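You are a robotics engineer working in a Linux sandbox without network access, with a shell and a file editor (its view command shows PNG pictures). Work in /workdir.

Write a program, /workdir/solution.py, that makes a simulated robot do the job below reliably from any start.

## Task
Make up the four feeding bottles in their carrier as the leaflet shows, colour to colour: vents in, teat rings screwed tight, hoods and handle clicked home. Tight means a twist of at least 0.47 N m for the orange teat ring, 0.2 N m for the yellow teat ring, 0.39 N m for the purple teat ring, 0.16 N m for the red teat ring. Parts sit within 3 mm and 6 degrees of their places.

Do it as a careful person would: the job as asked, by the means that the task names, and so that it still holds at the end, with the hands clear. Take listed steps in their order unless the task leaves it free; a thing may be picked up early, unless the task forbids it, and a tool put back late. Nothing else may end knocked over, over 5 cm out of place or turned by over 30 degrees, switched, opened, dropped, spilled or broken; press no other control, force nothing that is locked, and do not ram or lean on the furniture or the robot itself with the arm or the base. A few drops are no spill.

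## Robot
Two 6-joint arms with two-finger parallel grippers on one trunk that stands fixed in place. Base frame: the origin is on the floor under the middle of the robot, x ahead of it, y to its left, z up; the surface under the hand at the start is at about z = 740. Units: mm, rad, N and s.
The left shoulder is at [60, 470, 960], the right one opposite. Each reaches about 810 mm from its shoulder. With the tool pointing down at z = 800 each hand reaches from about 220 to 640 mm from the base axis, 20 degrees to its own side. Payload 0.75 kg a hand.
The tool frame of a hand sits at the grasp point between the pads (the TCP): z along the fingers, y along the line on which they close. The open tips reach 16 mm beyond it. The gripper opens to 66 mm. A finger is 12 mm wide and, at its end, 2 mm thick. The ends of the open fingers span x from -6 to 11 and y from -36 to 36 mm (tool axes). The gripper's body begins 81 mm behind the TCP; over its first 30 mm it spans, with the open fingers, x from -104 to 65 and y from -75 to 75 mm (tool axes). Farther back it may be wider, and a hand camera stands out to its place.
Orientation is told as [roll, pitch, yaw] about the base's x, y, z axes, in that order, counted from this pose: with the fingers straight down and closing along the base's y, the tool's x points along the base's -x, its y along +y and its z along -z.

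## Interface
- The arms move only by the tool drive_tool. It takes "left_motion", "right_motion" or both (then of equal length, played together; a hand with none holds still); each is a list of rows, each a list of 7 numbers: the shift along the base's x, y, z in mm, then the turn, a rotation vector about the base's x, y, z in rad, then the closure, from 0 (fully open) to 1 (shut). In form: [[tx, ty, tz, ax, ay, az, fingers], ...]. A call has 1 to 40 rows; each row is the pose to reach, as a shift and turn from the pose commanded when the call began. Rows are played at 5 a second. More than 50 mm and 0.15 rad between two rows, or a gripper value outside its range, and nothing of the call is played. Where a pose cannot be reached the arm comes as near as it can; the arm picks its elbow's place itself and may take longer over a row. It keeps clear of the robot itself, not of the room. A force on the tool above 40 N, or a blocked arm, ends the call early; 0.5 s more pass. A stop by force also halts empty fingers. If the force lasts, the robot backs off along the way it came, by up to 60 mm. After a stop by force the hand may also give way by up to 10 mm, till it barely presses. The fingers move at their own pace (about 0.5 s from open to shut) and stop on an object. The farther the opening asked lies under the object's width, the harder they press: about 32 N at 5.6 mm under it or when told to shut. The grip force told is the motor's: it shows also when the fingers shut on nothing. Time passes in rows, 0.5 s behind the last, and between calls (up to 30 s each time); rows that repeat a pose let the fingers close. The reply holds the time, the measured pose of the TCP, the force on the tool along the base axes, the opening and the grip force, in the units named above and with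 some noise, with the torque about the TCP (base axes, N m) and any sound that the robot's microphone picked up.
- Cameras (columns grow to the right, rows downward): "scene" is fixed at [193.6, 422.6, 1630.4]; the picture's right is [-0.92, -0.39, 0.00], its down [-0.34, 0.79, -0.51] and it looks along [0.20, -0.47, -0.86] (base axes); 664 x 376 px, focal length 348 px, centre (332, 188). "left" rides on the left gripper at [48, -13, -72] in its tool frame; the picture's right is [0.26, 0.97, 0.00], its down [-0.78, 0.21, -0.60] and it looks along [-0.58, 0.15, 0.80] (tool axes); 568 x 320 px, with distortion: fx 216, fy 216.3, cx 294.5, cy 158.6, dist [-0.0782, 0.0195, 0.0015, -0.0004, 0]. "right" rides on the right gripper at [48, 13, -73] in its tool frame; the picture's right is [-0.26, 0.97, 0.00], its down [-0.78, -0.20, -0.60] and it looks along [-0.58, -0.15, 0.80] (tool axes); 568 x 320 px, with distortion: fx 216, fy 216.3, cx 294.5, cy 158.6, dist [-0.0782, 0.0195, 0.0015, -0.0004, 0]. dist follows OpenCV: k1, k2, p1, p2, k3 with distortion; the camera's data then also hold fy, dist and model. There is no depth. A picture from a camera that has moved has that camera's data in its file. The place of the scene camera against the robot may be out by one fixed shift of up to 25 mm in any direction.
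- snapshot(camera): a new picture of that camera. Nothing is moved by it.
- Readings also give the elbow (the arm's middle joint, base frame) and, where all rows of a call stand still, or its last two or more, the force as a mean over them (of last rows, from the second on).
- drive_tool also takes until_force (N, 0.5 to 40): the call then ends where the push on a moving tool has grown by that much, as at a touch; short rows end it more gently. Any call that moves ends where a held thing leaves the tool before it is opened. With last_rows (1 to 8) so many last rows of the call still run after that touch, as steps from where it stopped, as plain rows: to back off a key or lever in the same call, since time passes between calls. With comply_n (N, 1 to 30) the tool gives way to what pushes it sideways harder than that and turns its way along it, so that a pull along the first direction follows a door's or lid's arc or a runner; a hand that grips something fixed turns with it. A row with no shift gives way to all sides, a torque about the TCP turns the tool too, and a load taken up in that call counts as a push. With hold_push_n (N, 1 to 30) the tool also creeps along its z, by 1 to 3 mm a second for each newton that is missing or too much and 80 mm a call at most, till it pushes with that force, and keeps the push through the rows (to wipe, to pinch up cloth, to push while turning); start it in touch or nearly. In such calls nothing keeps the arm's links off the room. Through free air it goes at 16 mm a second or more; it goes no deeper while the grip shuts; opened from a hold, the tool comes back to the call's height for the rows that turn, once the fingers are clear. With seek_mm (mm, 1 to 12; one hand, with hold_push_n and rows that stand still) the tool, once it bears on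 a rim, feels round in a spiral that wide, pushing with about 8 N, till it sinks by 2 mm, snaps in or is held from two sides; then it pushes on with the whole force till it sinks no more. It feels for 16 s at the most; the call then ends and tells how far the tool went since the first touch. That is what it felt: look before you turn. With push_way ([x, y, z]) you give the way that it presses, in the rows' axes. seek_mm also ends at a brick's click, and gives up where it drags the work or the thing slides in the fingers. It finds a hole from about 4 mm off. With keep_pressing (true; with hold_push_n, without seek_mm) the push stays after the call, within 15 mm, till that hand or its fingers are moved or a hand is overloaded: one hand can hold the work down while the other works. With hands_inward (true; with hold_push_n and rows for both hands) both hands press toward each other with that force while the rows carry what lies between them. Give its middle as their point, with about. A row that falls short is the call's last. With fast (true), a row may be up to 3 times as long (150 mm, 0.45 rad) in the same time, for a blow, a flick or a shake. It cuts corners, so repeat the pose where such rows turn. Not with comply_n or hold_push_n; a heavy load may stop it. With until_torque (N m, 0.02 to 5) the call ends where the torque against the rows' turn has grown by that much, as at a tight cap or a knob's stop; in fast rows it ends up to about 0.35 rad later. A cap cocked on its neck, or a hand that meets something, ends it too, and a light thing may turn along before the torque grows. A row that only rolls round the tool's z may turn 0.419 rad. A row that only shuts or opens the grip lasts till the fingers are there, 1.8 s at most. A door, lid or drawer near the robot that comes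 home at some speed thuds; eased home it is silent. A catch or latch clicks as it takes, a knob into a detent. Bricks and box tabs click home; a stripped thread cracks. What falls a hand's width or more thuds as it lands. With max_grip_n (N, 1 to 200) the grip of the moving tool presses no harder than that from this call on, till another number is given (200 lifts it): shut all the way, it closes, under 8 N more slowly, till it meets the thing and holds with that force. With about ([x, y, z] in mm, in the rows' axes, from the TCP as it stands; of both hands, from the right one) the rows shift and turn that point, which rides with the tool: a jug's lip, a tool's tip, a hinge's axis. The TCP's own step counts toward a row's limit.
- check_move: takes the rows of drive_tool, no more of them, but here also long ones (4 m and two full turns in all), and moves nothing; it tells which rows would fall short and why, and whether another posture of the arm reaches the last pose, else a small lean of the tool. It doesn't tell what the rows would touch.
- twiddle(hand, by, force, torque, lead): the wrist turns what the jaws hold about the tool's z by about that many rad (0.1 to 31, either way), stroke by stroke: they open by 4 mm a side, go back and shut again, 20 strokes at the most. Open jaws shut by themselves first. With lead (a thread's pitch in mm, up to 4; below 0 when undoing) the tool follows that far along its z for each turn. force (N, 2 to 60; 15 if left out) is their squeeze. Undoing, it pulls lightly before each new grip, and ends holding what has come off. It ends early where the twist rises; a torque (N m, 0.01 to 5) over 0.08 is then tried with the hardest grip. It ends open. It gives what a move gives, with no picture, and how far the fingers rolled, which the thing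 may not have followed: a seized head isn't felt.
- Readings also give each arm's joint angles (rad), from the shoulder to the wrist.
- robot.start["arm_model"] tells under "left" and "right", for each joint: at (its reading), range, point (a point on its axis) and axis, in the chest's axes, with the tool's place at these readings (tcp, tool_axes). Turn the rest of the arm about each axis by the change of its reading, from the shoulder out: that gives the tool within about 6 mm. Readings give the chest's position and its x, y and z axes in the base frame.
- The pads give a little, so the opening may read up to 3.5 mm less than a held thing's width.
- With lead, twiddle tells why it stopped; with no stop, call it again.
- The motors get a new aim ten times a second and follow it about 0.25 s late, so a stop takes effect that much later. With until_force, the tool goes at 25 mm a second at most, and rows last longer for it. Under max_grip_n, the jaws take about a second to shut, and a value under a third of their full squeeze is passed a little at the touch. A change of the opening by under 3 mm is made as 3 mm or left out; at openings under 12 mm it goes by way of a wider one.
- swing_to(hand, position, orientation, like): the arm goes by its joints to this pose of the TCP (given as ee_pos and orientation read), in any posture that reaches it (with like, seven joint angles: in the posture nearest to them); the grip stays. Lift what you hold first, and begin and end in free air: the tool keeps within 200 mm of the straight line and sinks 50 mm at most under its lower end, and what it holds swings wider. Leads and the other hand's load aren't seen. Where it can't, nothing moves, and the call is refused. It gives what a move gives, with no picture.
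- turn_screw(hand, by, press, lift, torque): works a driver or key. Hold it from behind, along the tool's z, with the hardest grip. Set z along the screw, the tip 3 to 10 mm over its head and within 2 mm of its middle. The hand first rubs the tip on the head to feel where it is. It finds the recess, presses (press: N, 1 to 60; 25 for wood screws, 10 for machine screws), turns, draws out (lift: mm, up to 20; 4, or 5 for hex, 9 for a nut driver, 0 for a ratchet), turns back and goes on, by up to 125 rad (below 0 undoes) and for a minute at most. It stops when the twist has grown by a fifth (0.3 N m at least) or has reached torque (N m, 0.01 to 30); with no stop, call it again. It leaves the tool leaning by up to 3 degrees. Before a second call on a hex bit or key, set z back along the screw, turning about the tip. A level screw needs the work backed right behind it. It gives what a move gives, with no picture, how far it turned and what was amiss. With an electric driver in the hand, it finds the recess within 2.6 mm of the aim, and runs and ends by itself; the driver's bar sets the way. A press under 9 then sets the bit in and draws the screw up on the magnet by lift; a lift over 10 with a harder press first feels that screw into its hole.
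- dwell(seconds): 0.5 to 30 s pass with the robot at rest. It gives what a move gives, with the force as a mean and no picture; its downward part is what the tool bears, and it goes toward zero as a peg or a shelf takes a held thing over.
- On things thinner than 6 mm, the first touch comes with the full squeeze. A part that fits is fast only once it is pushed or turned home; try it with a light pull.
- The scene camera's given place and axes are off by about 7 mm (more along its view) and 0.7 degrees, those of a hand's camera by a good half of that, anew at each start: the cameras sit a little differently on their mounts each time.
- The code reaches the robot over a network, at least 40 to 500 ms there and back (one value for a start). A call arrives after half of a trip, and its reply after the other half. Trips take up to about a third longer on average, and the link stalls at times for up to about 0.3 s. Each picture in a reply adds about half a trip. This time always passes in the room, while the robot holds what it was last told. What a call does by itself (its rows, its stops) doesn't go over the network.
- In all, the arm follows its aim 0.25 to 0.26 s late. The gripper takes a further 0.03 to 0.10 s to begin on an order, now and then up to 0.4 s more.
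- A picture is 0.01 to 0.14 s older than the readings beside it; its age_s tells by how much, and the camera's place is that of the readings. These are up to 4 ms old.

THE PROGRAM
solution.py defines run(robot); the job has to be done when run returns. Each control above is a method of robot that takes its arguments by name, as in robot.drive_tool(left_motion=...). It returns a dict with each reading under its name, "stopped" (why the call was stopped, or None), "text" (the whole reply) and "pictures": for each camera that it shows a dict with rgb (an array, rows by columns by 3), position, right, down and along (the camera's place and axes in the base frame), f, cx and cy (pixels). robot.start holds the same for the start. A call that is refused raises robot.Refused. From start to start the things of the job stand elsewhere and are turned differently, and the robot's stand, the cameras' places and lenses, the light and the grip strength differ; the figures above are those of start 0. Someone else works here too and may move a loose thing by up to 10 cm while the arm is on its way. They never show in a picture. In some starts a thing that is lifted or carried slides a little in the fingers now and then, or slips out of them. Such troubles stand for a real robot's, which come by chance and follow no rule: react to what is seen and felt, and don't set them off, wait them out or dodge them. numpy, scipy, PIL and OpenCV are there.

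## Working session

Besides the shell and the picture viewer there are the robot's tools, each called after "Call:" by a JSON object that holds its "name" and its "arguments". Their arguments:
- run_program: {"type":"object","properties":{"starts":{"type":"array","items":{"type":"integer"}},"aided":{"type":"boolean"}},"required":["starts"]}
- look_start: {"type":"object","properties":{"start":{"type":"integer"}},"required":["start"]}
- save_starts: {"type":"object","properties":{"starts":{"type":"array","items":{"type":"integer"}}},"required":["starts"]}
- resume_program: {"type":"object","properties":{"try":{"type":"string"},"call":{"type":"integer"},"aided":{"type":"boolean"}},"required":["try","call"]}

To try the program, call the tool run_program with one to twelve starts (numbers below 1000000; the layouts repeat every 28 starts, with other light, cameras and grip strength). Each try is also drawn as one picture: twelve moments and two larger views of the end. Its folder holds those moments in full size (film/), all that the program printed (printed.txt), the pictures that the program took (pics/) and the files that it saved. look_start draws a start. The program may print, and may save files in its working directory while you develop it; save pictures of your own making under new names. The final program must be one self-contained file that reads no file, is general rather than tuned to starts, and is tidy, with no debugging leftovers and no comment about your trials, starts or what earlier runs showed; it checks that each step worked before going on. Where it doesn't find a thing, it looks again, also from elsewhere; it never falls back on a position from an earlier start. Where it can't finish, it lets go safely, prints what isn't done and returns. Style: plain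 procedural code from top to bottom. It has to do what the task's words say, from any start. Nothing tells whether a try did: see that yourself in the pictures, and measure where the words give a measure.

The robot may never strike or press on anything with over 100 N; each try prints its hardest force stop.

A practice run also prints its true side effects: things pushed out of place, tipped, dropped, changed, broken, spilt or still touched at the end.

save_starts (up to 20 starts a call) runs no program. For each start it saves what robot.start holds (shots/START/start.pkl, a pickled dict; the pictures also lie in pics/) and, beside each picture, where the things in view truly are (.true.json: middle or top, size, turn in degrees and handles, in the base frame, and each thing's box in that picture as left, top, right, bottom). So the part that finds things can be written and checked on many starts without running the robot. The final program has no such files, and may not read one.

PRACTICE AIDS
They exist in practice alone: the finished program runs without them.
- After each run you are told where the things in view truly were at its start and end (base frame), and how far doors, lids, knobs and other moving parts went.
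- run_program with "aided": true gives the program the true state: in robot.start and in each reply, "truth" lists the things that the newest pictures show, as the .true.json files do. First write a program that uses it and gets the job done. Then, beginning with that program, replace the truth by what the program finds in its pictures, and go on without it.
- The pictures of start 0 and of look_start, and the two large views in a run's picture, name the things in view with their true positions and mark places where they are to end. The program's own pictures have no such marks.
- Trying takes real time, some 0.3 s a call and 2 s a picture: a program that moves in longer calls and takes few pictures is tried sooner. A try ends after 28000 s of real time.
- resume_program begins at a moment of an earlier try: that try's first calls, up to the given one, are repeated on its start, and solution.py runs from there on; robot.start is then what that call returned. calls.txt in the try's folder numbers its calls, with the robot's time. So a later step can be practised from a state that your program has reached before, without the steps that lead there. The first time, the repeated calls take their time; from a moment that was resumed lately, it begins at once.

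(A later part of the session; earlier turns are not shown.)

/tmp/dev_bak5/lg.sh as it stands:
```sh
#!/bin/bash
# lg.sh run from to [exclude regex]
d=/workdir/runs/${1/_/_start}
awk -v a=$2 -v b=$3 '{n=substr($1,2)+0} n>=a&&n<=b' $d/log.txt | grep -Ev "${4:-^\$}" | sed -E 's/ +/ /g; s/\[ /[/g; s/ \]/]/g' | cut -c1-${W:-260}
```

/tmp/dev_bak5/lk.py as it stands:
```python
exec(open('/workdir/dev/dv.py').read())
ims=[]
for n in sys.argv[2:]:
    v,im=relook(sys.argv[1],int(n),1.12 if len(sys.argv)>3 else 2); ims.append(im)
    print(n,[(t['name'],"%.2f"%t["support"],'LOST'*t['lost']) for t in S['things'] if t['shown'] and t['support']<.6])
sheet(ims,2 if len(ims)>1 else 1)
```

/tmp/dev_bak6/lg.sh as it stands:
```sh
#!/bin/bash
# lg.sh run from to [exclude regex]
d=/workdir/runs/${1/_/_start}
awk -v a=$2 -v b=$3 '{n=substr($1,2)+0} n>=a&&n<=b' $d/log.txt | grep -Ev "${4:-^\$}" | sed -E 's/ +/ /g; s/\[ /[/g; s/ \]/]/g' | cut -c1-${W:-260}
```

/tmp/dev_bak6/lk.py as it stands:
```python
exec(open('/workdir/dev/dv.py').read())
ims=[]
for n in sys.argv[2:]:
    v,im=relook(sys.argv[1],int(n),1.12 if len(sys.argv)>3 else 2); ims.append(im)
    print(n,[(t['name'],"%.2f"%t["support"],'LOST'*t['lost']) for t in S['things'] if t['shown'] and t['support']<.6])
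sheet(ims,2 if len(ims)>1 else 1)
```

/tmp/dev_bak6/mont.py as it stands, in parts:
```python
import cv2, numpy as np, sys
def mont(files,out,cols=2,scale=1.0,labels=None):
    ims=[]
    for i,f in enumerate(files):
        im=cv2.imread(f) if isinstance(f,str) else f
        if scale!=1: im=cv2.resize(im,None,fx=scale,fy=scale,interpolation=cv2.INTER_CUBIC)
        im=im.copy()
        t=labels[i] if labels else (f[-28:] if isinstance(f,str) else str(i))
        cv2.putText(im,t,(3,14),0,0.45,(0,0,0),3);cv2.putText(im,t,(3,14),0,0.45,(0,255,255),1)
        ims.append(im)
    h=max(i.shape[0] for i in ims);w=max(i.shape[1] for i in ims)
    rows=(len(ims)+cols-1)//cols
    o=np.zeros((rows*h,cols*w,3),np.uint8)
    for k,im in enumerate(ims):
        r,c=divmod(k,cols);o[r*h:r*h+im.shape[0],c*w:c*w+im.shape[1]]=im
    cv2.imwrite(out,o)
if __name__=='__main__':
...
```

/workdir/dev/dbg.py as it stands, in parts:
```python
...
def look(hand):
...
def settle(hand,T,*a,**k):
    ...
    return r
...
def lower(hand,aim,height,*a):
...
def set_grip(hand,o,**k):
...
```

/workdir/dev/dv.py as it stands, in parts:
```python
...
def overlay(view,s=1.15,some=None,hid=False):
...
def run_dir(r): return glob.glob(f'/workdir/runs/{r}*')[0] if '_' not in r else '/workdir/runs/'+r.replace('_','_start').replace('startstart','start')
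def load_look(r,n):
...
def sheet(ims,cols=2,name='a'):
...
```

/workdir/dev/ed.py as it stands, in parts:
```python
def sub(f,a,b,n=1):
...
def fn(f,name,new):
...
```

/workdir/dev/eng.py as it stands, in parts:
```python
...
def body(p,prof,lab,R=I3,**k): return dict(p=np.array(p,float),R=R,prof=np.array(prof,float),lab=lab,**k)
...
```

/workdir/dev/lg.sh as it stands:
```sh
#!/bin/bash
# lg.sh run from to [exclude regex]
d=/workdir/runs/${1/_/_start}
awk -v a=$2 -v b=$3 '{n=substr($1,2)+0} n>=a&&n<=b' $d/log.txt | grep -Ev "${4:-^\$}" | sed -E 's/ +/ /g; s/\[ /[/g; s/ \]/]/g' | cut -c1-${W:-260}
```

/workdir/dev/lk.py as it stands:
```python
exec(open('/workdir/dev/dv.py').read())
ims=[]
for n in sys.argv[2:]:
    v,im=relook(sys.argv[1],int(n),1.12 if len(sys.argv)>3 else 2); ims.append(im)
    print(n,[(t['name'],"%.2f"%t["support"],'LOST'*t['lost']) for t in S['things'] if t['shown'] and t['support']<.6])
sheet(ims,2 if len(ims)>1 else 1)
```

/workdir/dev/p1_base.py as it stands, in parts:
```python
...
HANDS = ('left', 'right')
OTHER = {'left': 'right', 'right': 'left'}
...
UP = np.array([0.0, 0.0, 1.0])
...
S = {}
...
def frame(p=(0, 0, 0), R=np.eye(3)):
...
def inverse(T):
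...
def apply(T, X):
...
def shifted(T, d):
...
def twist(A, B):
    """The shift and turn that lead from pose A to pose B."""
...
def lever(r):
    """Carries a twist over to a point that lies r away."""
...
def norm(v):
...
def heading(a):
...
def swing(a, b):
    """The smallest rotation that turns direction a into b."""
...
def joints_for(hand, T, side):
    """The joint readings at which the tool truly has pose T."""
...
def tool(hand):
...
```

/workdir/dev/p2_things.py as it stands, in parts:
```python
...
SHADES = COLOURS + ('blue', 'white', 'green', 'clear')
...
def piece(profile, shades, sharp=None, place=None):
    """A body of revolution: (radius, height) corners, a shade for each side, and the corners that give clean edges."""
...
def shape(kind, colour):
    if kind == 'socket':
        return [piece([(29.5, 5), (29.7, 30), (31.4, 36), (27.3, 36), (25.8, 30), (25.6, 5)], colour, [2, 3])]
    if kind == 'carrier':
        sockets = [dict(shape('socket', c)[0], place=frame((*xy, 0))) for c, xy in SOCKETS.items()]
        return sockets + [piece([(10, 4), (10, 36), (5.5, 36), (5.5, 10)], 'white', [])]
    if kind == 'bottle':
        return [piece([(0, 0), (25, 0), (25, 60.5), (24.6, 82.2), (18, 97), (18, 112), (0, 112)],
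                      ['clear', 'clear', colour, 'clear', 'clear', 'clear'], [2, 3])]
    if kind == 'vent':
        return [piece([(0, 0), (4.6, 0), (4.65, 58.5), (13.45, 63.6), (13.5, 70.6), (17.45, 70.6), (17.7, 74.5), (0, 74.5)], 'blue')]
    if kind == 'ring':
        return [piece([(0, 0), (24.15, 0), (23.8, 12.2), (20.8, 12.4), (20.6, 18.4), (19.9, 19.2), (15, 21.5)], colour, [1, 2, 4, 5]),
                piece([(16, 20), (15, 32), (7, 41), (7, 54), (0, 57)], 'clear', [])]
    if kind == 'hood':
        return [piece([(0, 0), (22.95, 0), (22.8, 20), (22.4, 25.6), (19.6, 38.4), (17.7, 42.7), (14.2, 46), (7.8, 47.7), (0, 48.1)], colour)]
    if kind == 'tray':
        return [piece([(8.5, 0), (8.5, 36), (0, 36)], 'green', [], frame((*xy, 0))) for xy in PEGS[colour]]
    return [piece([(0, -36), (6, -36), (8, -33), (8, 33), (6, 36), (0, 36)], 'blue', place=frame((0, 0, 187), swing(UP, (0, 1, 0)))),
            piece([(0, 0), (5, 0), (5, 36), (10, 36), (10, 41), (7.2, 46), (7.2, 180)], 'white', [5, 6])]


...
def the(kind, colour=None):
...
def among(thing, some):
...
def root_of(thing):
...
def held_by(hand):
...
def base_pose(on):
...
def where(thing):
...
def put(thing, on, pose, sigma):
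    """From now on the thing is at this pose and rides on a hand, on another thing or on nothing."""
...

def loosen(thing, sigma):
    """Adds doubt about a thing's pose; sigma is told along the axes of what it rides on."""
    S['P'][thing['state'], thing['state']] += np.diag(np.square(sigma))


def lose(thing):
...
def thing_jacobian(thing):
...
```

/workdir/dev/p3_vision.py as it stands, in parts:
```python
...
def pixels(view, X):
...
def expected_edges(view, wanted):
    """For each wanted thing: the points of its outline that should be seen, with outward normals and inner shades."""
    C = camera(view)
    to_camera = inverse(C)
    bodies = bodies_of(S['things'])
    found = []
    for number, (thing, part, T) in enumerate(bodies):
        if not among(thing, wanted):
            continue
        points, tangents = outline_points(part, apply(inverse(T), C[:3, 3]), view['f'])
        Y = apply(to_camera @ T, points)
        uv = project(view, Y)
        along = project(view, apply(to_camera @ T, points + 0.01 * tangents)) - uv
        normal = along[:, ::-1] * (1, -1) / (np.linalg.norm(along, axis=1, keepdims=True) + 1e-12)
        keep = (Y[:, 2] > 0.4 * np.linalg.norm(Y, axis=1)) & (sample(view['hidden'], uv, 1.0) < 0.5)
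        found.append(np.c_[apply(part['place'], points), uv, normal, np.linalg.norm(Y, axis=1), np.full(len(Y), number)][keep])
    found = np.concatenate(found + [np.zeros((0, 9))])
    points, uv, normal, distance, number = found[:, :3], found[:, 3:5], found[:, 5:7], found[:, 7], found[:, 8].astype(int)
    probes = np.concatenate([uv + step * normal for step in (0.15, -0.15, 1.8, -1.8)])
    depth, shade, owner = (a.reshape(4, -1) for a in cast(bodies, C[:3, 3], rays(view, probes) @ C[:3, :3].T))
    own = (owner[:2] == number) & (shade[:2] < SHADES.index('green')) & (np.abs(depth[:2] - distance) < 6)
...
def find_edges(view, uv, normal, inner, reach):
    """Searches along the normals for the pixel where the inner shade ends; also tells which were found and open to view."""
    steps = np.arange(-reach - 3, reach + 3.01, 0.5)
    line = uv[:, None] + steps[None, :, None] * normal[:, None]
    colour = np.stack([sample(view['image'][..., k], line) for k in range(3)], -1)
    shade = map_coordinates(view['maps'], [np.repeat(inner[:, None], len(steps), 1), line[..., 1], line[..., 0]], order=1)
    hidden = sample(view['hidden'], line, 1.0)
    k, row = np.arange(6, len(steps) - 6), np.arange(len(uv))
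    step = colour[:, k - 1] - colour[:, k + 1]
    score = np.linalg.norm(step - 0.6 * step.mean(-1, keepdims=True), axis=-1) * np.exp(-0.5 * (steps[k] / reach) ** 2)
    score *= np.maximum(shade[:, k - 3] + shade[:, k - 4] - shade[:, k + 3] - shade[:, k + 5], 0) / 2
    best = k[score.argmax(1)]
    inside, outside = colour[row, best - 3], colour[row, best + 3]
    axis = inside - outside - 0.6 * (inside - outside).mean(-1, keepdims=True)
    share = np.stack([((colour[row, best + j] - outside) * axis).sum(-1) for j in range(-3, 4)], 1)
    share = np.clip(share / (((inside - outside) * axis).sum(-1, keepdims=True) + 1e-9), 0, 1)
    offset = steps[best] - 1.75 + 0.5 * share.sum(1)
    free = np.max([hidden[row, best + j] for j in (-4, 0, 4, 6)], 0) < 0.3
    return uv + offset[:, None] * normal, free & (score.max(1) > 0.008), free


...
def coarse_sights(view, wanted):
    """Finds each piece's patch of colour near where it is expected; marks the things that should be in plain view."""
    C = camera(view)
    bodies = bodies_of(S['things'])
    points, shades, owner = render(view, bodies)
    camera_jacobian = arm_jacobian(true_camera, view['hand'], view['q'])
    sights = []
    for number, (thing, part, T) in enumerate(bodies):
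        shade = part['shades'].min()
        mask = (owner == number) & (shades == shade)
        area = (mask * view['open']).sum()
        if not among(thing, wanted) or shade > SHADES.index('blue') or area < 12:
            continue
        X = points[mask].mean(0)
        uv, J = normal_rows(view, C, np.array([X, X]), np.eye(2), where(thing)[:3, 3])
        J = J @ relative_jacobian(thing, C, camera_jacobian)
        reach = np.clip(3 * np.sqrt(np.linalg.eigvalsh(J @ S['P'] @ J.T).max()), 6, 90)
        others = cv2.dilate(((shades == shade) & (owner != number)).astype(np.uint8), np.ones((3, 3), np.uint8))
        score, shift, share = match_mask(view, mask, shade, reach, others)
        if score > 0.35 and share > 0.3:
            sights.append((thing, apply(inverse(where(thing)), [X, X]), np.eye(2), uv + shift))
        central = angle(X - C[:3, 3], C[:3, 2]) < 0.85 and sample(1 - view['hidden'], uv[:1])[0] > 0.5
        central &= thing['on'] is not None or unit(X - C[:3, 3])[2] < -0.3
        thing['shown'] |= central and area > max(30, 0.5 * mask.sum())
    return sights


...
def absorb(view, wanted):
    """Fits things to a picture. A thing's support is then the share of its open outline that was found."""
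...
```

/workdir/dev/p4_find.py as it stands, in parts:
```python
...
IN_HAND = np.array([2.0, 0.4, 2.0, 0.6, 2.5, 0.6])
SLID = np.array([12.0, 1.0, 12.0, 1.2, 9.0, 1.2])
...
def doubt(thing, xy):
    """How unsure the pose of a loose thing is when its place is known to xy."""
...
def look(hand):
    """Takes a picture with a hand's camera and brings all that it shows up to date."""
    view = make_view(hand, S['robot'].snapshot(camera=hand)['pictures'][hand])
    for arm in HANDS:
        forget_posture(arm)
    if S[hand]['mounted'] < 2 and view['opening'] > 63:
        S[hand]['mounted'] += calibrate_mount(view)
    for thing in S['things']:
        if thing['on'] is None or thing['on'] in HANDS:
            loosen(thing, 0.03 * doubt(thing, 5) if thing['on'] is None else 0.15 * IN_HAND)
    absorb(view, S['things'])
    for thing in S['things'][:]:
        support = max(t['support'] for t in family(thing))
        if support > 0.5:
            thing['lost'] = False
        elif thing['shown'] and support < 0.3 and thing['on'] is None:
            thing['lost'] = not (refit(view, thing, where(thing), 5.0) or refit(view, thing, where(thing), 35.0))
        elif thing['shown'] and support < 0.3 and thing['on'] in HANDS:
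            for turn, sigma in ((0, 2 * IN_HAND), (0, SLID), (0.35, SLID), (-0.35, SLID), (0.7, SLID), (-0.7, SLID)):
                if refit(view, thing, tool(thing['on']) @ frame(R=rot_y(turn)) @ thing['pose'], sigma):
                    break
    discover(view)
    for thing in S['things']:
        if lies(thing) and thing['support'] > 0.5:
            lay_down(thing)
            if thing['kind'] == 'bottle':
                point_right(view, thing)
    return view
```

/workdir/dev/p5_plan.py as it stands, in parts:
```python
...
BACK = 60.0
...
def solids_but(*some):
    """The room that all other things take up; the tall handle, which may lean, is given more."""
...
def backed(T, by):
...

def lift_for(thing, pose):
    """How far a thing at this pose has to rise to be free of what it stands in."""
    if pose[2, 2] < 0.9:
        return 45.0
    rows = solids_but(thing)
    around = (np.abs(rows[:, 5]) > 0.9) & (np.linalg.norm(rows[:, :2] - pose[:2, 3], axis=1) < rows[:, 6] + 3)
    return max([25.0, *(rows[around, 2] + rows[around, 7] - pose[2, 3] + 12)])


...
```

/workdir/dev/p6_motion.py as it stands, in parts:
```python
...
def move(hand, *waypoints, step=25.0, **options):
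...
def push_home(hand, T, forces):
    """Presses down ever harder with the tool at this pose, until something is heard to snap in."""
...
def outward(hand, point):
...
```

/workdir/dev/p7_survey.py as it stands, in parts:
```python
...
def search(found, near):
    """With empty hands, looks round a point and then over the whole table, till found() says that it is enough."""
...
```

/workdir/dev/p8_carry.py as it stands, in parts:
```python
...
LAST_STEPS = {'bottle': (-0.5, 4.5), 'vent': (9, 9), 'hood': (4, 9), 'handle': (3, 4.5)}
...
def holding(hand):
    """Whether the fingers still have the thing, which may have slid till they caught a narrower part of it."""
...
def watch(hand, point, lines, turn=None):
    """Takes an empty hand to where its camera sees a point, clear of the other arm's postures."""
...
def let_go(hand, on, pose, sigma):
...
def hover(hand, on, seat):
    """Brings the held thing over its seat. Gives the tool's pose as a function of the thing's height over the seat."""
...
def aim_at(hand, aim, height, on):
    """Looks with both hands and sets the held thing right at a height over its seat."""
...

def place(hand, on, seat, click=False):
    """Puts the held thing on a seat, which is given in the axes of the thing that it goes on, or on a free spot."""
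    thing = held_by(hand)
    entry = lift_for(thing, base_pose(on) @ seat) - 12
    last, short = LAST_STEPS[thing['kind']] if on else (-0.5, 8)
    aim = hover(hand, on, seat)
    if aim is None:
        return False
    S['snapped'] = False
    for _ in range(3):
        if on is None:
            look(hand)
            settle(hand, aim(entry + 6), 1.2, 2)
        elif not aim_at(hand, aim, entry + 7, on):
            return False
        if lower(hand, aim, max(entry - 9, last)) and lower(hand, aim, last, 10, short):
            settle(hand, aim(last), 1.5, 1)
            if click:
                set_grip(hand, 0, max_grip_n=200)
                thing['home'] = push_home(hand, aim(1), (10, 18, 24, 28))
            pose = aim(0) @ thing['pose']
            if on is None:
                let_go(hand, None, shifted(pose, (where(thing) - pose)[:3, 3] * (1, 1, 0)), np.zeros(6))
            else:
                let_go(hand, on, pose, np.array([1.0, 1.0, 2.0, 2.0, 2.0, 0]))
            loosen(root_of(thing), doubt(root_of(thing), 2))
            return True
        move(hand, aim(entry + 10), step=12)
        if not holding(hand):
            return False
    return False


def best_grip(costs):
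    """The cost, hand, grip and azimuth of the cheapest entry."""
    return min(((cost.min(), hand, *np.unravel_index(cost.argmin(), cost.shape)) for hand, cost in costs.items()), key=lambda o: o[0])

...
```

```bash
cd /workdir/dev; W=160 ./lg.sh 029_17 893 935 'settle|viewpoint'; python3 lk.py 029_17 897 901 907 913
```

```text
[893 1157] look l 0.3s ok13 yH9(-2,0,1|1)
[893 1157] seen at [-1.2 0.1 0.4] [-2. 0.2]
[893 1157] put_down left
[893 1157] put_down right
[893 1157] click_handle handle
[893 1157] grip h187 tilt 80 flip 0
[893 1157] pick right handle 15 18
[895 1164] !! swing
[897 1169] look r 0.2s ok8 
[901 1173] look r 0.2s ok6 rR7(-2,0,2|1)
[905 1177] shut r 15.0 32.8
[907 1179] look r 0.3s ok3 yH8(-2,0,1|1) Ha*0
[907 1179] place right carrier [0. 0. 8.] True
[909 1186] !! swing
[912 1193] look r 0.9s ok1 Ha*0
[913 1193] look l 0.4s ok13 rR8(-2,0,2|1)
[917 1197] look r 0.9s ok1 Ha*1
[918 1197] look l 0.4s ok13 rR8(-2,0,2|1)
[922 1203] lower 19 [1.3 0. 9.2] [-5.1 -3.4 1.8] False
[924 1204] look r 0.8s ok1 Ha*1
[925 1204] look l 0.3s ok13 rR8(-2,0,2|1)
[929 1209] lower 19 [-2.5 -0.7 -3.2] [4.4 2.4 1.9] True
[930 1210] lower 3 [-1.9 0.4 2.5] [-6. -2.1 3.4] True
[932 1212] shut r 15.0 33.3
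[933 1214] lean -10 [-1. 1.7 4.3] [-1. -0.2 13.3] True
[934 1215] lean -18 [-1.6 2.4 4.1] [-5.8 -3.1 21.4] True
[935 1217] !! drive heard: snap
[935 1217] lean -24 [-1.5 2.6 3.] [-0.3 -1.3 27.2] True
897 [('orange ring', '0.55', '')]
901 []
907 [('handle', '0.00', '')]
913 []
```

View /workdir/v/a.png

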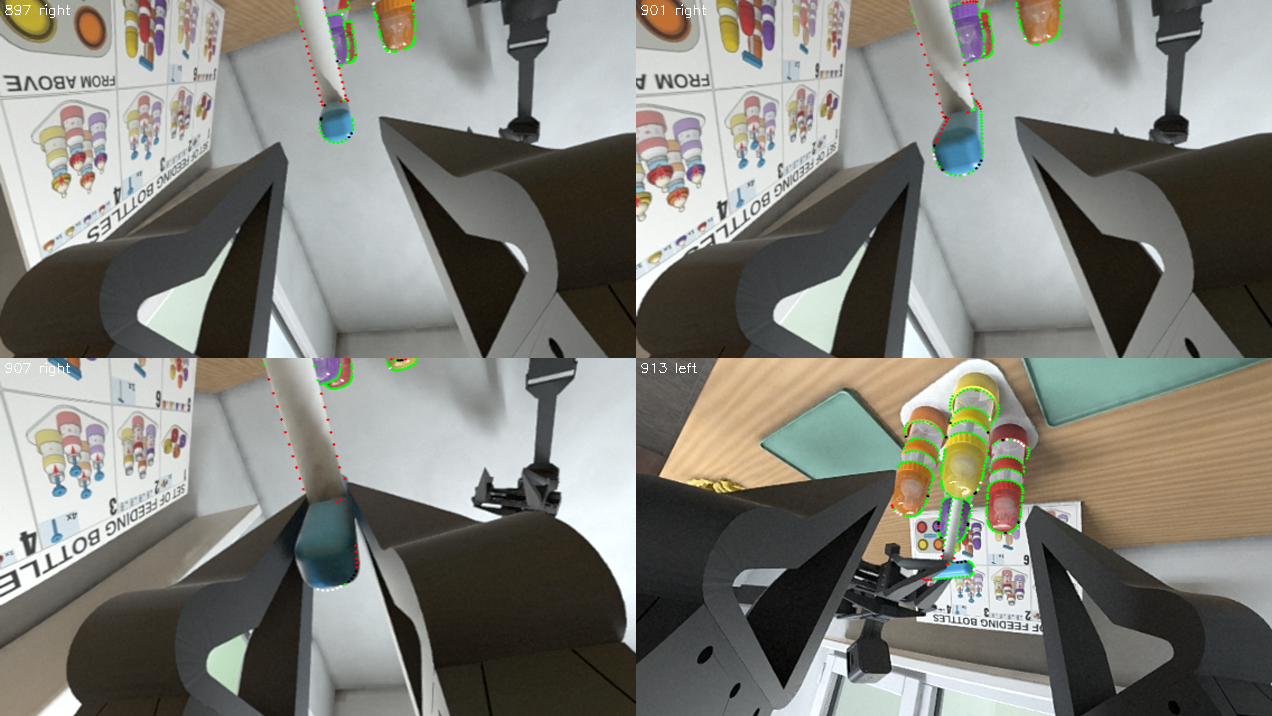

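```bash
cd /workdir/dev; W=160 ./lg.sh 029_0 856 895 'settle|viewpoint'; python3 lk.py 029_0 873 874 876 881
```

```text
[858 1322] confirm orange hood [0. 0. 14.] right
[859 1322] look r 0.4s ok8 pH6(-2,0,1|0) pR4(-3,0,0|0) pB1(-3,0,-1|0)
[860 1322] look l 0.4s ok11 pH7(-2,0,1|0) pR5(-3,0,0|0)
[860 1322] seen at [-0.4 0.2 -0.] [-1.1 -0.4]
[860 1322] put_down left
[860 1322] put_down right
[860 1322] click_handle handle
[860 1322] grip h187 tilt 40 flip 1
[860 1322] pick right handle 8 54
[862 1330] look r 0.3s ok4 oR4 pH0(-2,0,2|0) pR4(-3,0,0|0) pB5(-3,0,0|0)
[866 1334] look r 0.2s ok3 pB6(-3,0,0|0)
[868 1338] shut r 14.8 31.9
[870 1339] look r 0.2s ok4 pB7(-3,0,0|0)
[870 1339] place right carrier [0. 0. 8.] True
[873 1351] look r 0.2s ok4 Ha*4
[874 1351] look l 0.8s ok12 pH8(-2,0,2|0) pR4(-3,0,0|0) Ha*2 pB6(-3,0,0|0)
[876 1354] look l 0.4s ok10 pR1(-3,0,0|0)
[880 1358] look r 0.2s ok3 Ha*3
[881 1358] look l 0.4s ok10 pR0(-3,0,0|0)
[885 1364] lower 19 [0.4 1.7 0.8] [0.3 0.2 2.2] True
[886 1366] lower 3 [0.8 1.1 4.2] [2.1 0.8 2.2] True
[888 1368] shut r 14.8 32.2
[889 1370] lean -10 [-1.4 1.2 -1.2] [-2.2 0.1 6.7] True
[890 1372] lean -18 [-1.3 0.1 -1.3] [-3.8 -2.1 14.7] True
[891 1373] lean -24 [-0.9 -2.1 -1.7] [-3. -1.2 22.7] True
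[892 1375] lean -28 [0.1 -5.3 -2.7] [1.9 0.6 25.3] True
[895 1380] confirm handle [0. 0. 8.] right
873 [('handle', '0.40', '')]
874 [('purple ring', '0.46', ''), ('handle', '0.22', '')]
876 []
881 []
```

View /workdir/v/a.png

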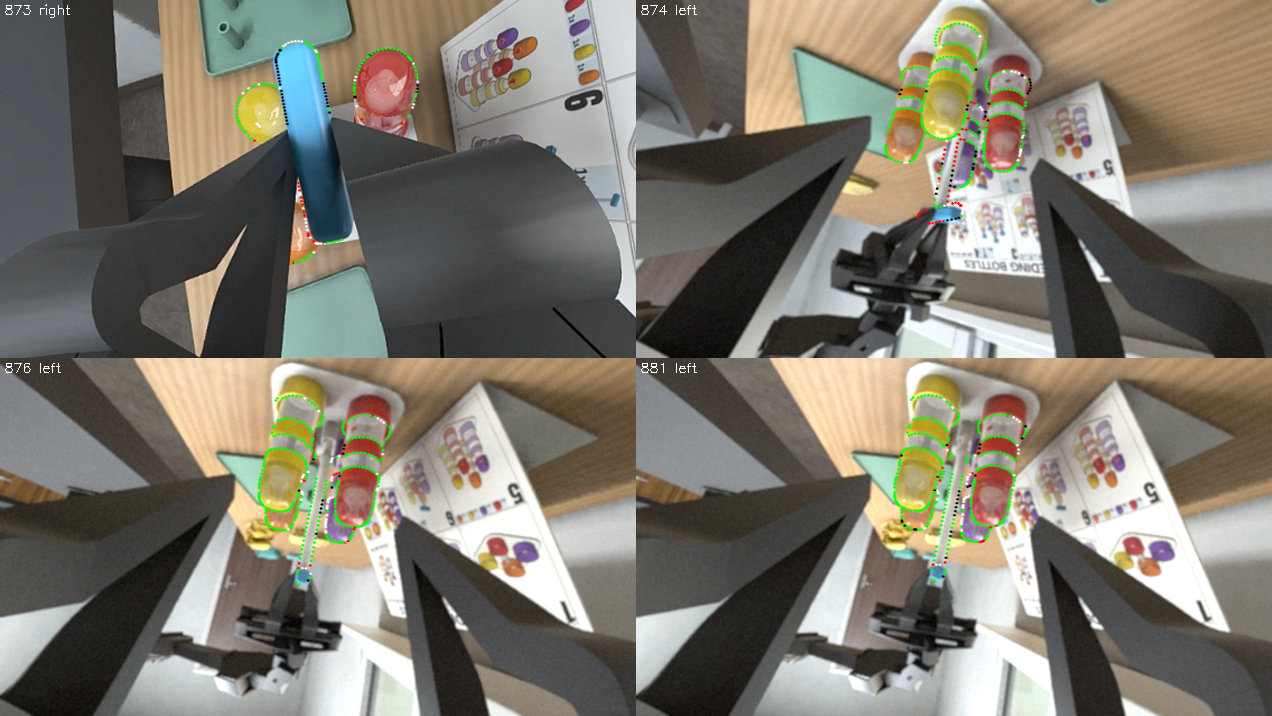

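```bash
cd /workdir/dev; grep -h -A12 'pick [a-z]* handle' ../runs/029_start*/log.txt | grep -c look; cat > t60.py <<'E'
exec(open('/workdir/dev/dv.py').read())
import re
L=[]
for r in ('029_0','029_17','029_10','029_12','029_2','029_27','029_11','029_1'):
    lines=open(run_dir(r)+'/log.txt').read().split('\n')
    k=[i for i,l in enumerate(lines) if re.search(r'pick \w+ handle',l)][0]; h=re.search(r'pick (\w)',lines[k]).group(1)
    ns=[int(l[1:].split()[0]) for l in lines[k:k+14] if ' look '+h in l][:3]; print(r,lines[k-1],ns)
    L+=[(r,n) for n in ns[1:]]
V=[]
for r,n in L:
    hand,p=load_look(r,n); v=look(hand); V.append((v,pickle.dumps({k:x for k,x in S.items() if k!='robot'})))
def bar(w,h,r,l,z):
    a=np.linspace(0,np.pi/2,4); end=[(r*np.sin(t),-l+r-r*np.cos(t)) for t in a]
    prof=[(0,-l)]+end[1:]+[(x,-y) for x,y in end[:0:-1]]+[(0,l)]
    return [piece(prof,'blue',place=frame((x,0,z+u),swing(UP,(0,1,0)))) for x in (w-r,r-w) for u in (h-r,r-h)]
def score(pieces,show=False):
    tot=[];ims=[]
    for v,st in V:
        S.update(pickle.loads(st)); t=the('handle'); t['pieces']=pieces+t['pieces'][-1:]
        loosen(t,np.array([2,2,2,1.5,1.5,2]) if t['on'] is None else np.array([3,1,3,1,3,1.]))
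        absorb(v,[t]); 
        e=expected_edges(v,[t])
        if not e: tot.append(0); continue
        _,pts,nm,inner=e[0]; uv=pixels(v,apply(where(t),pts)); f,good,free=find_edges(v,uv,nm,inner,2); res=((uv-f)*nm).sum(1); b=inner==4
        tot.append((good&b)@np.exp(-res**2/2/.6**2)/max((free&b).sum(),1))
        if show:
            im=overlay(v,2,[t]); c=np.int32(uv[b].mean(0)*2); im=np.pad(im,((150,150),(110,110),(0,0))); ims.append(im[c[1]:c[1]+300,c[0]:c[0]+220])
    if show: sheet(ims,6); print(np.round(tot,2))
    return np.mean(tot)
if __name__=='__main__':
    print('old',score(shape('handle',None)[:1]))
    x=np.array([8,7.5,5.5,36,187.]); best=score(bar(*x)); print(x,best)
    for s in (1,.5,.25):
      for rep in range(2):
        for k in range(4):
            for d in (s,-s):
                y=x.copy(); y[k]+=d*(1,1,1,1)[k]
                if y[2]>min(y[:2])-.1: continue
                c=score(bar(*y))
                if c>best: x,best=y,c; print(x,best,flush=True); break
    score(bar(*x),True)
E
time python3 t60.py
```

```text
85
029_0 [860 1322]   grip h187 tilt 40 flip 1 [862, 866, 870]
029_17 [893 1157]   grip h187 tilt 80 flip 0 [897, 901, 907]
029_10 [939 1455]   grip h187 tilt 50 flip 0 [941, 945, 951]
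029_12 [804 1214]   grip h187 tilt 30 flip 1 [806, 810, 816]
029_2 [837 1169]   grip h187 tilt 40 flip 0 [839, 843, 849]
029_27 [870 1374]   grip h187 tilt 60 flip 1 [872, 875, 879]
029_11 [758 1149]   grip h187 tilt 20 flip 0 [760, 762, 766]
029_1 [790 1260]   grip h187 tilt 40 flip 1 [792, 796, 802]
old 0.6117120386826012
[  8.    7.5   5.5  36.  187. ] 0.7310587454140991
[  8.    7.5   5.5  37.  187. ] 0.7836269455886282
[  8.    8.    5.5  37.  187. ] 0.7899970942017609
[  8.     8.     5.75  37.   187.  ] 0.8042490134364826
[0.91 0.83 0.66 0.61 0.79 0.6  0.96 0.9  0.83 0.76 0.89 0.88 0.76 0.65 0.94 0.89]
real	1m40.038s
user	1m39.835s
sys	0m0.140s
```

View /workdir/v/a.png

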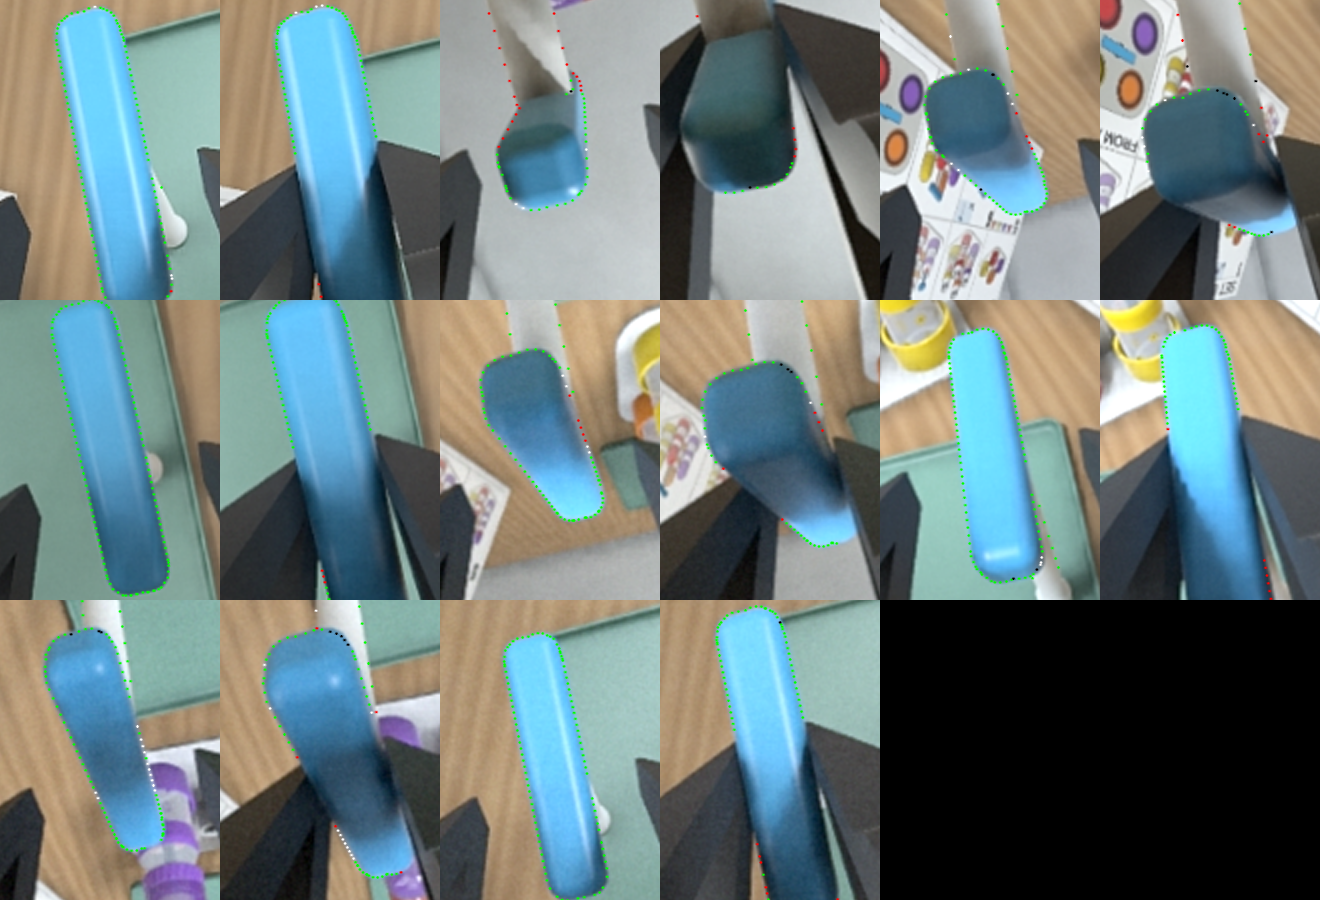

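```bash
cd /workdir/dev; cat ed.py; cat > /tmp/e1.py <<'E'
from ed import *
sub('p2','''    return [piece([(0, -36), (6, -36), (8, -33), (8, 33), (6, 36), (0, 36)], 'blue', place=frame((0, 0, 187), swing(UP, (0, 1, 0)))),
            piece([(0, 0), (5, 0), (5, 36), (10, 36), (10, 41), (7.2, 46), (7.2, 180)], 'white', [5, 6])]''',
'''    rod = [(0, -37), (3.6, -35.9), (5.7, -31.8), (5.7, 31.8), (3.6, 35.9), (0, 37)]
    bar = [piece(rod, 'blue', place=frame((x, 0, 187 + z), swing(UP, (0, 1, 0)))) for x, z in product((-2.3, 2.3), repeat=2)]
    return bar + [piece([(0, 0), (5, 0), (5, 36), (10, 36), (10, 41), (7.2, 46), (7.2, 180)], 'white', [5, 6])]''')
fn('p2','loosen','''def loosen(thing, sigma):
    """Adds doubt about a thing's pose; sigma is told along the axes of what it rides on, and a held thing turns about the grip."""
    M = lever(thing['pose'][:3, 3] * (thing['on'] in HANDS))
    S['P'][thing['state'], thing['state']] += M @ np.diag(np.square(sigma)) @ M.T
''')
sub('p3','''    for number, (thing, part, T) in enumerate(bodies):
        shade = part['shades'].min()
        mask = (owner == number) & (shades == shade)
        area = (mask * view['open']).sum()
        if not among(thing, wanted) or shade > SHADES.index('blue') or area < 12:
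            continue
''','''    own = [np.array([body[0] is thing for body in bodies] + [False])[owner] for thing in wanted]
    for (thing, mine), shade in product(zip(wanted, own), range(SHADES.index('white'))):
        mask = mine & (shades == shade)
        area = view['open'][mask].sum()
        if area < 12:
            continue
''')
sub('p3',"((shades == shade) & (owner != number))","((shades == shade) & ~mine)")
sub('p3',"Finds each piece's patch of colour near where it is expected;","Finds each patch of colour near where it is expected;")
sub('p3','''    free = np.max([hidden[row, best + j] for j in (-4, 0, 4, 6)], 0) < 0.3
''','''    free = np.max([hidden[row, best + j] for j in (-4, 0, 4, 6)], 0) < 0.3
    free &= (inner != SHADES.index('white')) | (shade.min(1) < 0.5)
''')
E
PYTHONPATH=/workdir/dev python3 /tmp/e1.py
cat >> dv.py <<'E'
def reshape():
    for t in S['things']: t['pieces']=shape(t['kind'],t['colour'])
_ll=load_look
def load_look(r,n): x=_ll(r,n); reshape(); return x
E
cat > t61.py <<'E'
exec(open('/workdir/dev/dv.py').read())
# replay a sequence of looks keeping own estimate
def replay(r,ns,pre=None):
    keep=None; ims=[]
    for n in ns:
        hand,p=load_look(r,n)
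        if keep:
            S['P']=keep['P']; 
            for h in HANDS: S[h]['error']=keep[h]['error']; S[h]['looked']=keep[h]['looked']
            for t,u in zip(S['things'],keep['things']):
                if t['kind']!='handle' or u['on']==t['on']: t['pose']=u['pose']
                else: put(t,t['on'],where(t),IN_HAND*.6)
        t=the('handle')
        if pre: pre(n,hand,t)
        T0=where(t); c=time.process_time(); v=look(hand); 
        J=thing_jacobian(t)-lever(where(t)[:3,3]-where(the('carrier'))[:3,3])@thing_jacobian(the('carrier'))
        print(n,hand,'%.1fs sup %.2f'%(time.process_time()-c,t['support']),t['shown'],'moved',twist(T0,where(t)),'tip',apply(inverse(where(the('carrier'))),where(t)[:3,3]),'sig',np.sqrt(np.diag(J@S['P']@J.T))[:3])
        keep=pickle.loads(pickle.dumps({k:x for k,x in S.items() if k!='robot'})); ims.append(overlay(v,1.12,[t]))
    return ims
if __name__=='__main__':
    def pre(n,hand,t):
        if t['on']==hand: loosen(t,IN_HAND*.7)
    ims=replay('029_0',[862,866,870,873,874,876,880,881],pre); print()
    replay('029_17',[897,901,907,912,913,917,918,924,925],pre); print()
    replay('029_10',[941,945,951,954,955],pre)
    sheet(ims[2:],2)
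E
python3 t61.py
```

```text
def sub(f,a,b,n=1):
    f='/workdir/dev/'+[x for x in __import__('os').listdir('/workdir/dev') if x.startswith(f)and x.endswith('.py')][0]
    s=open(f).read(); assert s.count(a)>=1,(f,a); assert n==0 or s.count(a)==1,('many',f,a); open(f,'w').write(s.replace(a,b))
def fn(f,name,new):
    import re
    f='/workdir/dev/'+[x for x in __import__('os').listdir('/workdir/dev') if x.startswith(f)and x.endswith('.py')][0]
    s=open(f).read(); m=re.search(r'^def %s\(.*?(?=^\S|\Z)'%name,s,re.S|re.M); a=m.start(); m2=re.compile(r'\n\n\n(?=\S)|\n*\Z').search(s,a)
    open(f,'w').write(s[:a]+new.strip('\n')+s[m2.start():] if new else s[:a]+s[m2.end():])
862 right 0.2s sup 0.96 True moved [-0.36  2.59 -1.59  1.26  0.34  0.2 ] tip [-256.8     5.34    2.33] sig [1.18 1.72 0.85]
866 right 0.1s sup 0.96 True moved [ 0.27 -0.84 -0.36 -0.4  -0.17 -0.08] tip [-257.58    5.28    1.88] sig [1.06 1.43 0.78]
870 right 0.2s sup 0.90 True moved [ 1.13 -4.41 -2.36 -2.04 -0.61 -0.27] tip [-258.77    6.3    50.02] sig [1.46 2.66 0.86]
873 right 0.2s sup 0.75 True moved [-0.69 12.37 -2.25  6.11  0.22  0.51] tip [11.05 -2.64 44.09] sig [1.37 3.15 0.52]
874 left 0.3s sup 0.61 True moved [ 0.92  7.21  1.21  4.41 -0.4  -0.51] tip [18.25 -3.94 45.4 ] sig [1.15 1.83 0.42]
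876 left 0.2s sup 0.85 True moved [-2.86  2.78  0.38  1.42  1.28  0.  ] tip [21.56 -2.48 46.92] sig [0.55 1.55 0.37]
880 right 0.2s sup 0.82 True moved [-0.56  2.29 -0.66  1.54  0.17 -0.21] tip [30.05 -1.49 43.46] sig [1.05 2.62 0.55]
881 left 0.3s sup 0.89 True moved [-0.3   0.28  0.55  0.19  0.14  0.08] tip [30.42 -1.22 44.08] sig [0.49 2.38 0.4 ]

897 right 0.2s sup 0.82 False moved [-0.26  1.9   0.69 -0.67  0.36 -1.54] tip [-272.13   -9.98    7.07] sig [1.53 1.82 0.82]
901 right 0.2s sup 0.63 False moved [ 0.27 -0.89  0.06 -0.32 -0.21  0.8 ] tip [-272.98  -10.24    6.82] sig [0.98 1.47 0.73]
907 right 0.3s sup 0.00 True moved [-0.42 -0.05  0.05 -0.2   0.19  0.15] tip [-271.22   -9.6    54.11] sig [1.49 4.85 2.01]
912 right 0.1s sup 0.50 True moved [-0.41  1.71  1.13  0.47 -0.03 -0.05] tip [ 0.57 -1.69 48.25] sig [1.5  5.26 1.44]
913 left 0.3s sup 0.88 True moved [ 0.64 -1.76 -1.18 -0.33 -0.31  0.06] tip [-1.23 -2.15 47.12] sig [1.32 1.35 0.56]
917 right 0.1s sup 0.41 True moved [-0.88  0.43  0.57  0.2   0.17  0.27] tip [-0.08 -1.31 40.92] sig [1.53 3.5  1.14]
918 left 0.3s sup 0.91 True moved [-0.03  0.2   0.21  0.19 -0.01  0.14] tip [ 0.12 -1.39 41.12] sig [1.4  1.41 0.54]
924 right 0.1s sup 0.44 True moved [ 0.17  0.98  0.13  0.15 -0.03 -0.15] tip [ 2.46 -4.94 50.38] sig [1.54 3.5  1.13]
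925 left 0.3s sup 0.89 True moved [ 0.37 -1.33 -0.01 -0.65 -0.25  0.2 ] tip [ 1.02 -5.14 50.37] sig [1.37 1.34 0.52]

941 right 0.2s sup 0.96 True moved [ 0.57  1.46 -0.15 -0.28  0.38 -0.56] tip [-75.96 317.95   3.88] sig [1.23 1.6  0.94]
945 right 0.2s sup 0.89 True moved [ 0.34  1.28 -0.2   0.32 -0.03  0.12] tip [-76.16 316.6    3.55] sig [1.   1.15 0.79]
951 right 0.2s sup 0.77 True moved [ 1.97  2.1   0.    0.32 -0.52 -0.25] tip [-73.04 317.92  50.56] sig [1.08 1.26 0.79]
954 right 0.8s sup 0.23 True moved [ 0.58  1.3  -0.05  0.33 -0.09  0.21] tip [ 2.26 -4.26 48.02] sig [2.21 3.52 1.53]
955 left 0.3s sup 0.63 False moved [-2.1  -4.74 -5.89 -1.7   0.98  0.16] tip [ 4.6   0.36 42.07] sig [1.03 1.05 0.4 ]
```

```bash
cd /workdir/dev; cat > /tmp/e2.py <<'E'
from ed import *
sub('p4','''        if support > 0.5:
            thing['lost'] = False
        elif thing['shown'] and support < 0.3 and thing['on'] is None:''','''        if support > 0.5:
            thing['lost'] = False
        elif thing['shown'] and support < 0.3 and thing['on'] is None:''')
sub('p4','''        elif thing['shown'] and support < 0.3 and thing['on'] in HANDS:
            for turn, sigma in ((0, 2 * IN_HAND), (0, SLID), (0.35, SLID), (-0.35, SLID), (0.7, SLID), (-0.7, SLID)):
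''','''        elif thing['shown'] and support < (0.3 if thing['on'] == hand else 0.5) and thing['on'] in HANDS:
            for turn, sigma in ((0, 2 * IN_HAND), *product((0, 0.17, -0.17, 0.35, -0.35, 0.7, -0.7), [SLID])):
''')
fn('p5','lift_for','''def lift_for(thing, pose, berth=None):
    """How far a thing at this pose has to rise to be free of what it stands in; the long handle also of what stands around it."""
    if pose[2, 2] < 0.9:
        return 45.0
    rows, berth = solids_but(thing), berth or (45 if thing['kind'] == 'handle' else 3)
    around = (np.abs(rows[:, 5]) > 0.9) & (np.linalg.norm(rows[:, :2] - pose[:2, 3], axis=1) < rows[:, 6] + berth)
    return max([25.0, *(rows[around, 2] + rows[around, 7] - pose[2, 3] + 12)])
''')
fn('p8','aim_at','''def aim_at(hand, aim, height, on, both_sides=False):
    """Looks with both hands, the other one from two sides if asked, and sets the held thing right at a height over its seat."""
    thing, other = held_by(hand), OTHER[hand]
    lines = joints_for(hand, np.array([aim(0), backed(aim(0), BACK), aim(height / 2), aim(height + 5)]), S[hand]['q'][4])
    point = (aim(height + 13) @ thing['pose'])[:3, 3]
    turns = sorted((0.6, -0.6), key=lambda turn: abs(heading(outward(other, point) + turn) @ tool(hand)[:3, 1]))
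    watch(other, point, lines, turns[0] if both_sides else None)
    loosen(thing, IN_HAND * 0.7)
    loosen(root_of(on), doubt(root_of(on), 1.5))
    if both_sides:
        look(other)
        watch(other, point, lines, turns[1])
        turns = [0.0]
    for _ in range(3):
        look(hand)
        look(other)
        while thing['support'] < 0.4 and turns and holding(hand) and not held_by(other):
            watch(other, point, lines, turns.pop())
            look(other)
        off = twist(tool(hand), aim(height))
        if root_of(on)['lost'] or not holding(hand) or norm(off[:3]) > 30:
            return False
        settle(hand, aim(height))
        if norm(off[:2]) < 3 and norm(off[3:5]) < 2:
            break
    return holding(hand)
''')
sub('p8','''def place(hand, on, seat, click=False):''','''def went_in(hand, aim):
    """Looks whether the foot of the held thing is in its seat."""
    thing = held_by(hand)
    loosen(thing, IN_HAND)
    look(hand)
    look(OTHER[hand])
    return holding(hand) and thing['support'] > 0.4 and norm((where(thing) - aim(0) @ thing['pose'])[:2, 3]) < 7


def place(hand, on, seat, click=False):''')
fn('p8','place','''def place(hand, on, seat, click=False):
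    """Puts the held thing on a seat, which is given in the axes of the thing that it goes on, or on a free spot."""
    thing = held_by(hand)
    lift, entry = lift_for(thing, base_pose(on) @ seat), lift_for(thing, base_pose(on) @ seat, 3) - 12
    last, short = LAST_STEPS[thing['kind']] if on else (-0.5, 8)
    deep = on is not None and thing['kind'] == 'handle'
    aim = hover(hand, on, seat)
    if aim is None or deep and not (aim_at(hand, aim, lift, on) and move(hand, aim(entry + 12), step=15)):
        return False
    S['snapped'] = False
    for _ in range(3):
        if on is None:
            look(hand)
            settle(hand, aim(entry + 6), 1.2, 2)
        elif not aim_at(hand, aim, entry + 7, on, deep):
            break
        if lower(hand, aim, max(entry - 9, last)) and lower(hand, aim, last, 10, short):
            settle(hand, aim(last), 1.5, 1)
            if click:
                set_grip(hand, 0, max_grip_n=200)
                thing['home'] = push_home(hand, aim(1), (10, 18, 24, 28))
            if holding(hand) and (thing['home'] or not deep or went_in(hand, aim)):
                pose = aim(0) @ thing['pose']
                if on is None:
                    let_go(hand, None, shifted(pose, (where(thing) - pose)[:3, 3] * (1, 1, 0)), np.zeros(6))
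                else:
                    let_go(hand, on, pose, np.array([1.0, 1.0, 2.0, 2.0, 2.0, 0]))
                loosen(root_of(thing), doubt(root_of(thing), 2))
                return True
        move(hand, shifted(tool(hand), UP * (aim(entry + 10)[2, 3] - tool(hand)[2, 3]) if holding(hand) else 20 * UP), step=12)
        if not holding(hand):
            return False
    if deep and holding(hand):
        move(hand, shifted(tool(hand), UP * (lift - entry)), step=15)
    return False
''')
E
PYTHONPATH=/workdir/dev python3 /tmp/e2.py; cat dry.py | head -80; cat dryall.sh
```

```text
# kinematic dry run of the whole job on true layouts: python3 dry.py [-v] starts...
exec(open('/workdir/dev/dv.py').read())
V='-v' in sys.argv; N={}; EV=[]; CUR=[0]
def cnt(k,n=1): N[k]=N.get(k,0)+n
def layout(s):
    st=pickle.load(open(f'/workdir/shots/{s}/start.pkl','rb')); begin(types.SimpleNamespace(start=st)); S['reply']['stopped']=None
    for t in json.load(open(f'/workdir/shots/{s}/pics/000_scene.true.json'))['things']:
        n=t['name']; c=n.split()[0]; p=np.array(t['centre']); yaw=np.radians(t['yaw'])
        k='carrier' if 'carrier' in n else 'bottle' if 'banded' in n else 'ring' if 'ring' in n else 'hood' if 'hood' in n else 'vent' if 'vent' in n else None
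        if k is None: continue
        if t['tilt']>10: R=rot_z(yaw-np.pi/2)@rot_y(np.radians(t['tilt'])); T=frame(p-37*R[:,2],R)
        else: T=frame((*p[:2],TABLE if k=='carrier' else TRAY),rot_z(yaw))
        add_thing(k,c if c in COLOURS else None,T,np.zeros(6))
    for c in COLOURS:
        if not the('hood',c): o=things('hood')[0]['colour']; add_thing('hood',c,shifted(where(the('ring',c)),where(the('hood',o))[:3,3]-where(the('ring',o))[:3,3]),np.zeros(6))
    trays=[where(add_tray('left',('bottle',),[])),where(add_tray('right',('ring','hood'),[]))]
    add_thing('handle',None,trays[1]@frame((82,0,0)),np.zeros(6))
    across=trays[0][:3,3]-trays[1][:3,3]
    S['desk']=frame((*where(the('carrier'))[:2,3],TRAY),rot_z(np.arctan2(-across[0],across[1])+0.05))
def look(hand):
    cnt('look'); cnt('t',.3)
    for t in S['things']: t['support']=1.; t['shown']=True
def drive(hand,aims,**o):
    cnt('call'); cnt('t',1+.2*len(paced(hand,aims))); S[hand]['q']=aims[-1]+sag(hand,aims[-1]); S[hand]['lag']=np.zeros(6); fingers(hand); return not(o.get('until_torque')==.07)
def follow(hand,path,free=True,**o):
    r=drive(hand,[q-sag(hand,q) for q in path+path[-1:]],**o); S[hand]['q']=np.array(path[-1]) if r else np.array(path[len(path)//2]); return r
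def swing_wrist(hand,q): cnt('swing'); cnt('t',3); S[hand]['q']=q; return True
def fingers(hand):
    o=OPEN*(1-S[hand]['closure']); P=tool(hand)[:3,3]
    if held_by(hand): o=max(o,held_by(hand)['width']-1.5)
    elif o==0 and TARGET[0]: o=TARGET[0]-1.5
    S[hand]['opening']=o
TARGET=[47]
def lean_on(hand,q,f,rows=3): cnt('t',1.7); cnt('call'); S[hand]['q']=q; S['snapped']|=bool(f[2]<-20); return True
def felt_twist(): return .12
def tighten(*a): cnt("t",10); S["right"]["q"]=np.r_[S["right"]["q"][:5],1.0]; return .6
def wrapf(name,pre=None):
    f=globals()[name]
    def g(*a,**k):
        if pre: pre(*a)
        r=f(*a,**k)
        if r is False or r is None: cnt('F'+name); ev('!'+name+'('+','.join(x['name'] if isinstance(x,dict) else x for x in a if isinstance(x,(dict,str)))+')')
        return r
    globals()[name]=g
class Stop(Exception): pass
def ev(s):
    EV.append(s)
    if sum(e[0]=='!' for e in EV)>5 or N.get('pick',0)>33: raise Stop()
    if s[0]=='!' and sum(e[0]=='!' for e in EV)==1: pickle.dump({k:v for k,v in S.items() if k!='robot'},open('/tmp/dry_%d.pkl'%CUR[0],'wb'))
    if V: print(s,flush=True)
def tag(t): return (t['colour'] or '')[:1]+t['kind'][:2].title()
def pre_pick(hand,t,g,a):
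    G=grips_of(t)[g]; TARGET[0]=G[2]; cnt('pick'); c=grip_costs(hand,t,where(t))[g,a]; ev('%s:%s%d/%d%s%s'%(tag(t),hand[0],G[0],round(np.degrees(G[4])),'f'*int(G[5]),'<%.0f>'%c if c>5 else ''))
wrapf('pick',pre_pick); wrapf('place',lambda h,on,s,*c:ev('~') if on is None else None)
for n in('take','route','station','land_ring','approach','confirm','put_down','screw_ring','move'): wrapf(n)
_h=leave_to_right
def leave_to_right(*a): ev('HO'); _h(*a)
_r=run_down
def run_down(*a): TARGET[0]=47; _r(*a)
if __name__=='__main__':
  for s in [int(a) for a in sys.argv[1:] if a[0]!='-']:
    N.clear(); EV.clear(); t0=time.time(); layout(s); CUR[0]=s
    try: work(); [rest(h) for h in HANDS]
    except Stop: pass
    print('==',s,'OK' if not open_steps() else 'OPEN %d'%len(open_steps()),{k:round(v) for k,v in N.items()},'cpu %.0f'%(time.time()-t0)); print('   ',' '.join(EV)[:900],flush=True)
#!/bin/bash
cd /workdir/dev; echo "$@" | tr ' ' '\n' | xargs -P2 -I{} sh -c 'python3 dry.py {} > /tmp/dry_{}.txt 2>&1'
for s in "$@"; do cat /tmp/dry_$s.txt | sed -E "s/^ +([a-z]Bo:[lr]106[^ ]* ){4}/   /; s/[a-z]Bo:l106[^ ]* ~ [a-z]Bo:l74.88 [a-z]Ri:r7.0 ~ [a-z]Bo:l106[^ ]*/LONG/g; s/[a-z]Bo:l74.88 [a-z]Ri:r7.0/SHORT/g; s/'//g" | cut -c1-500; done
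```

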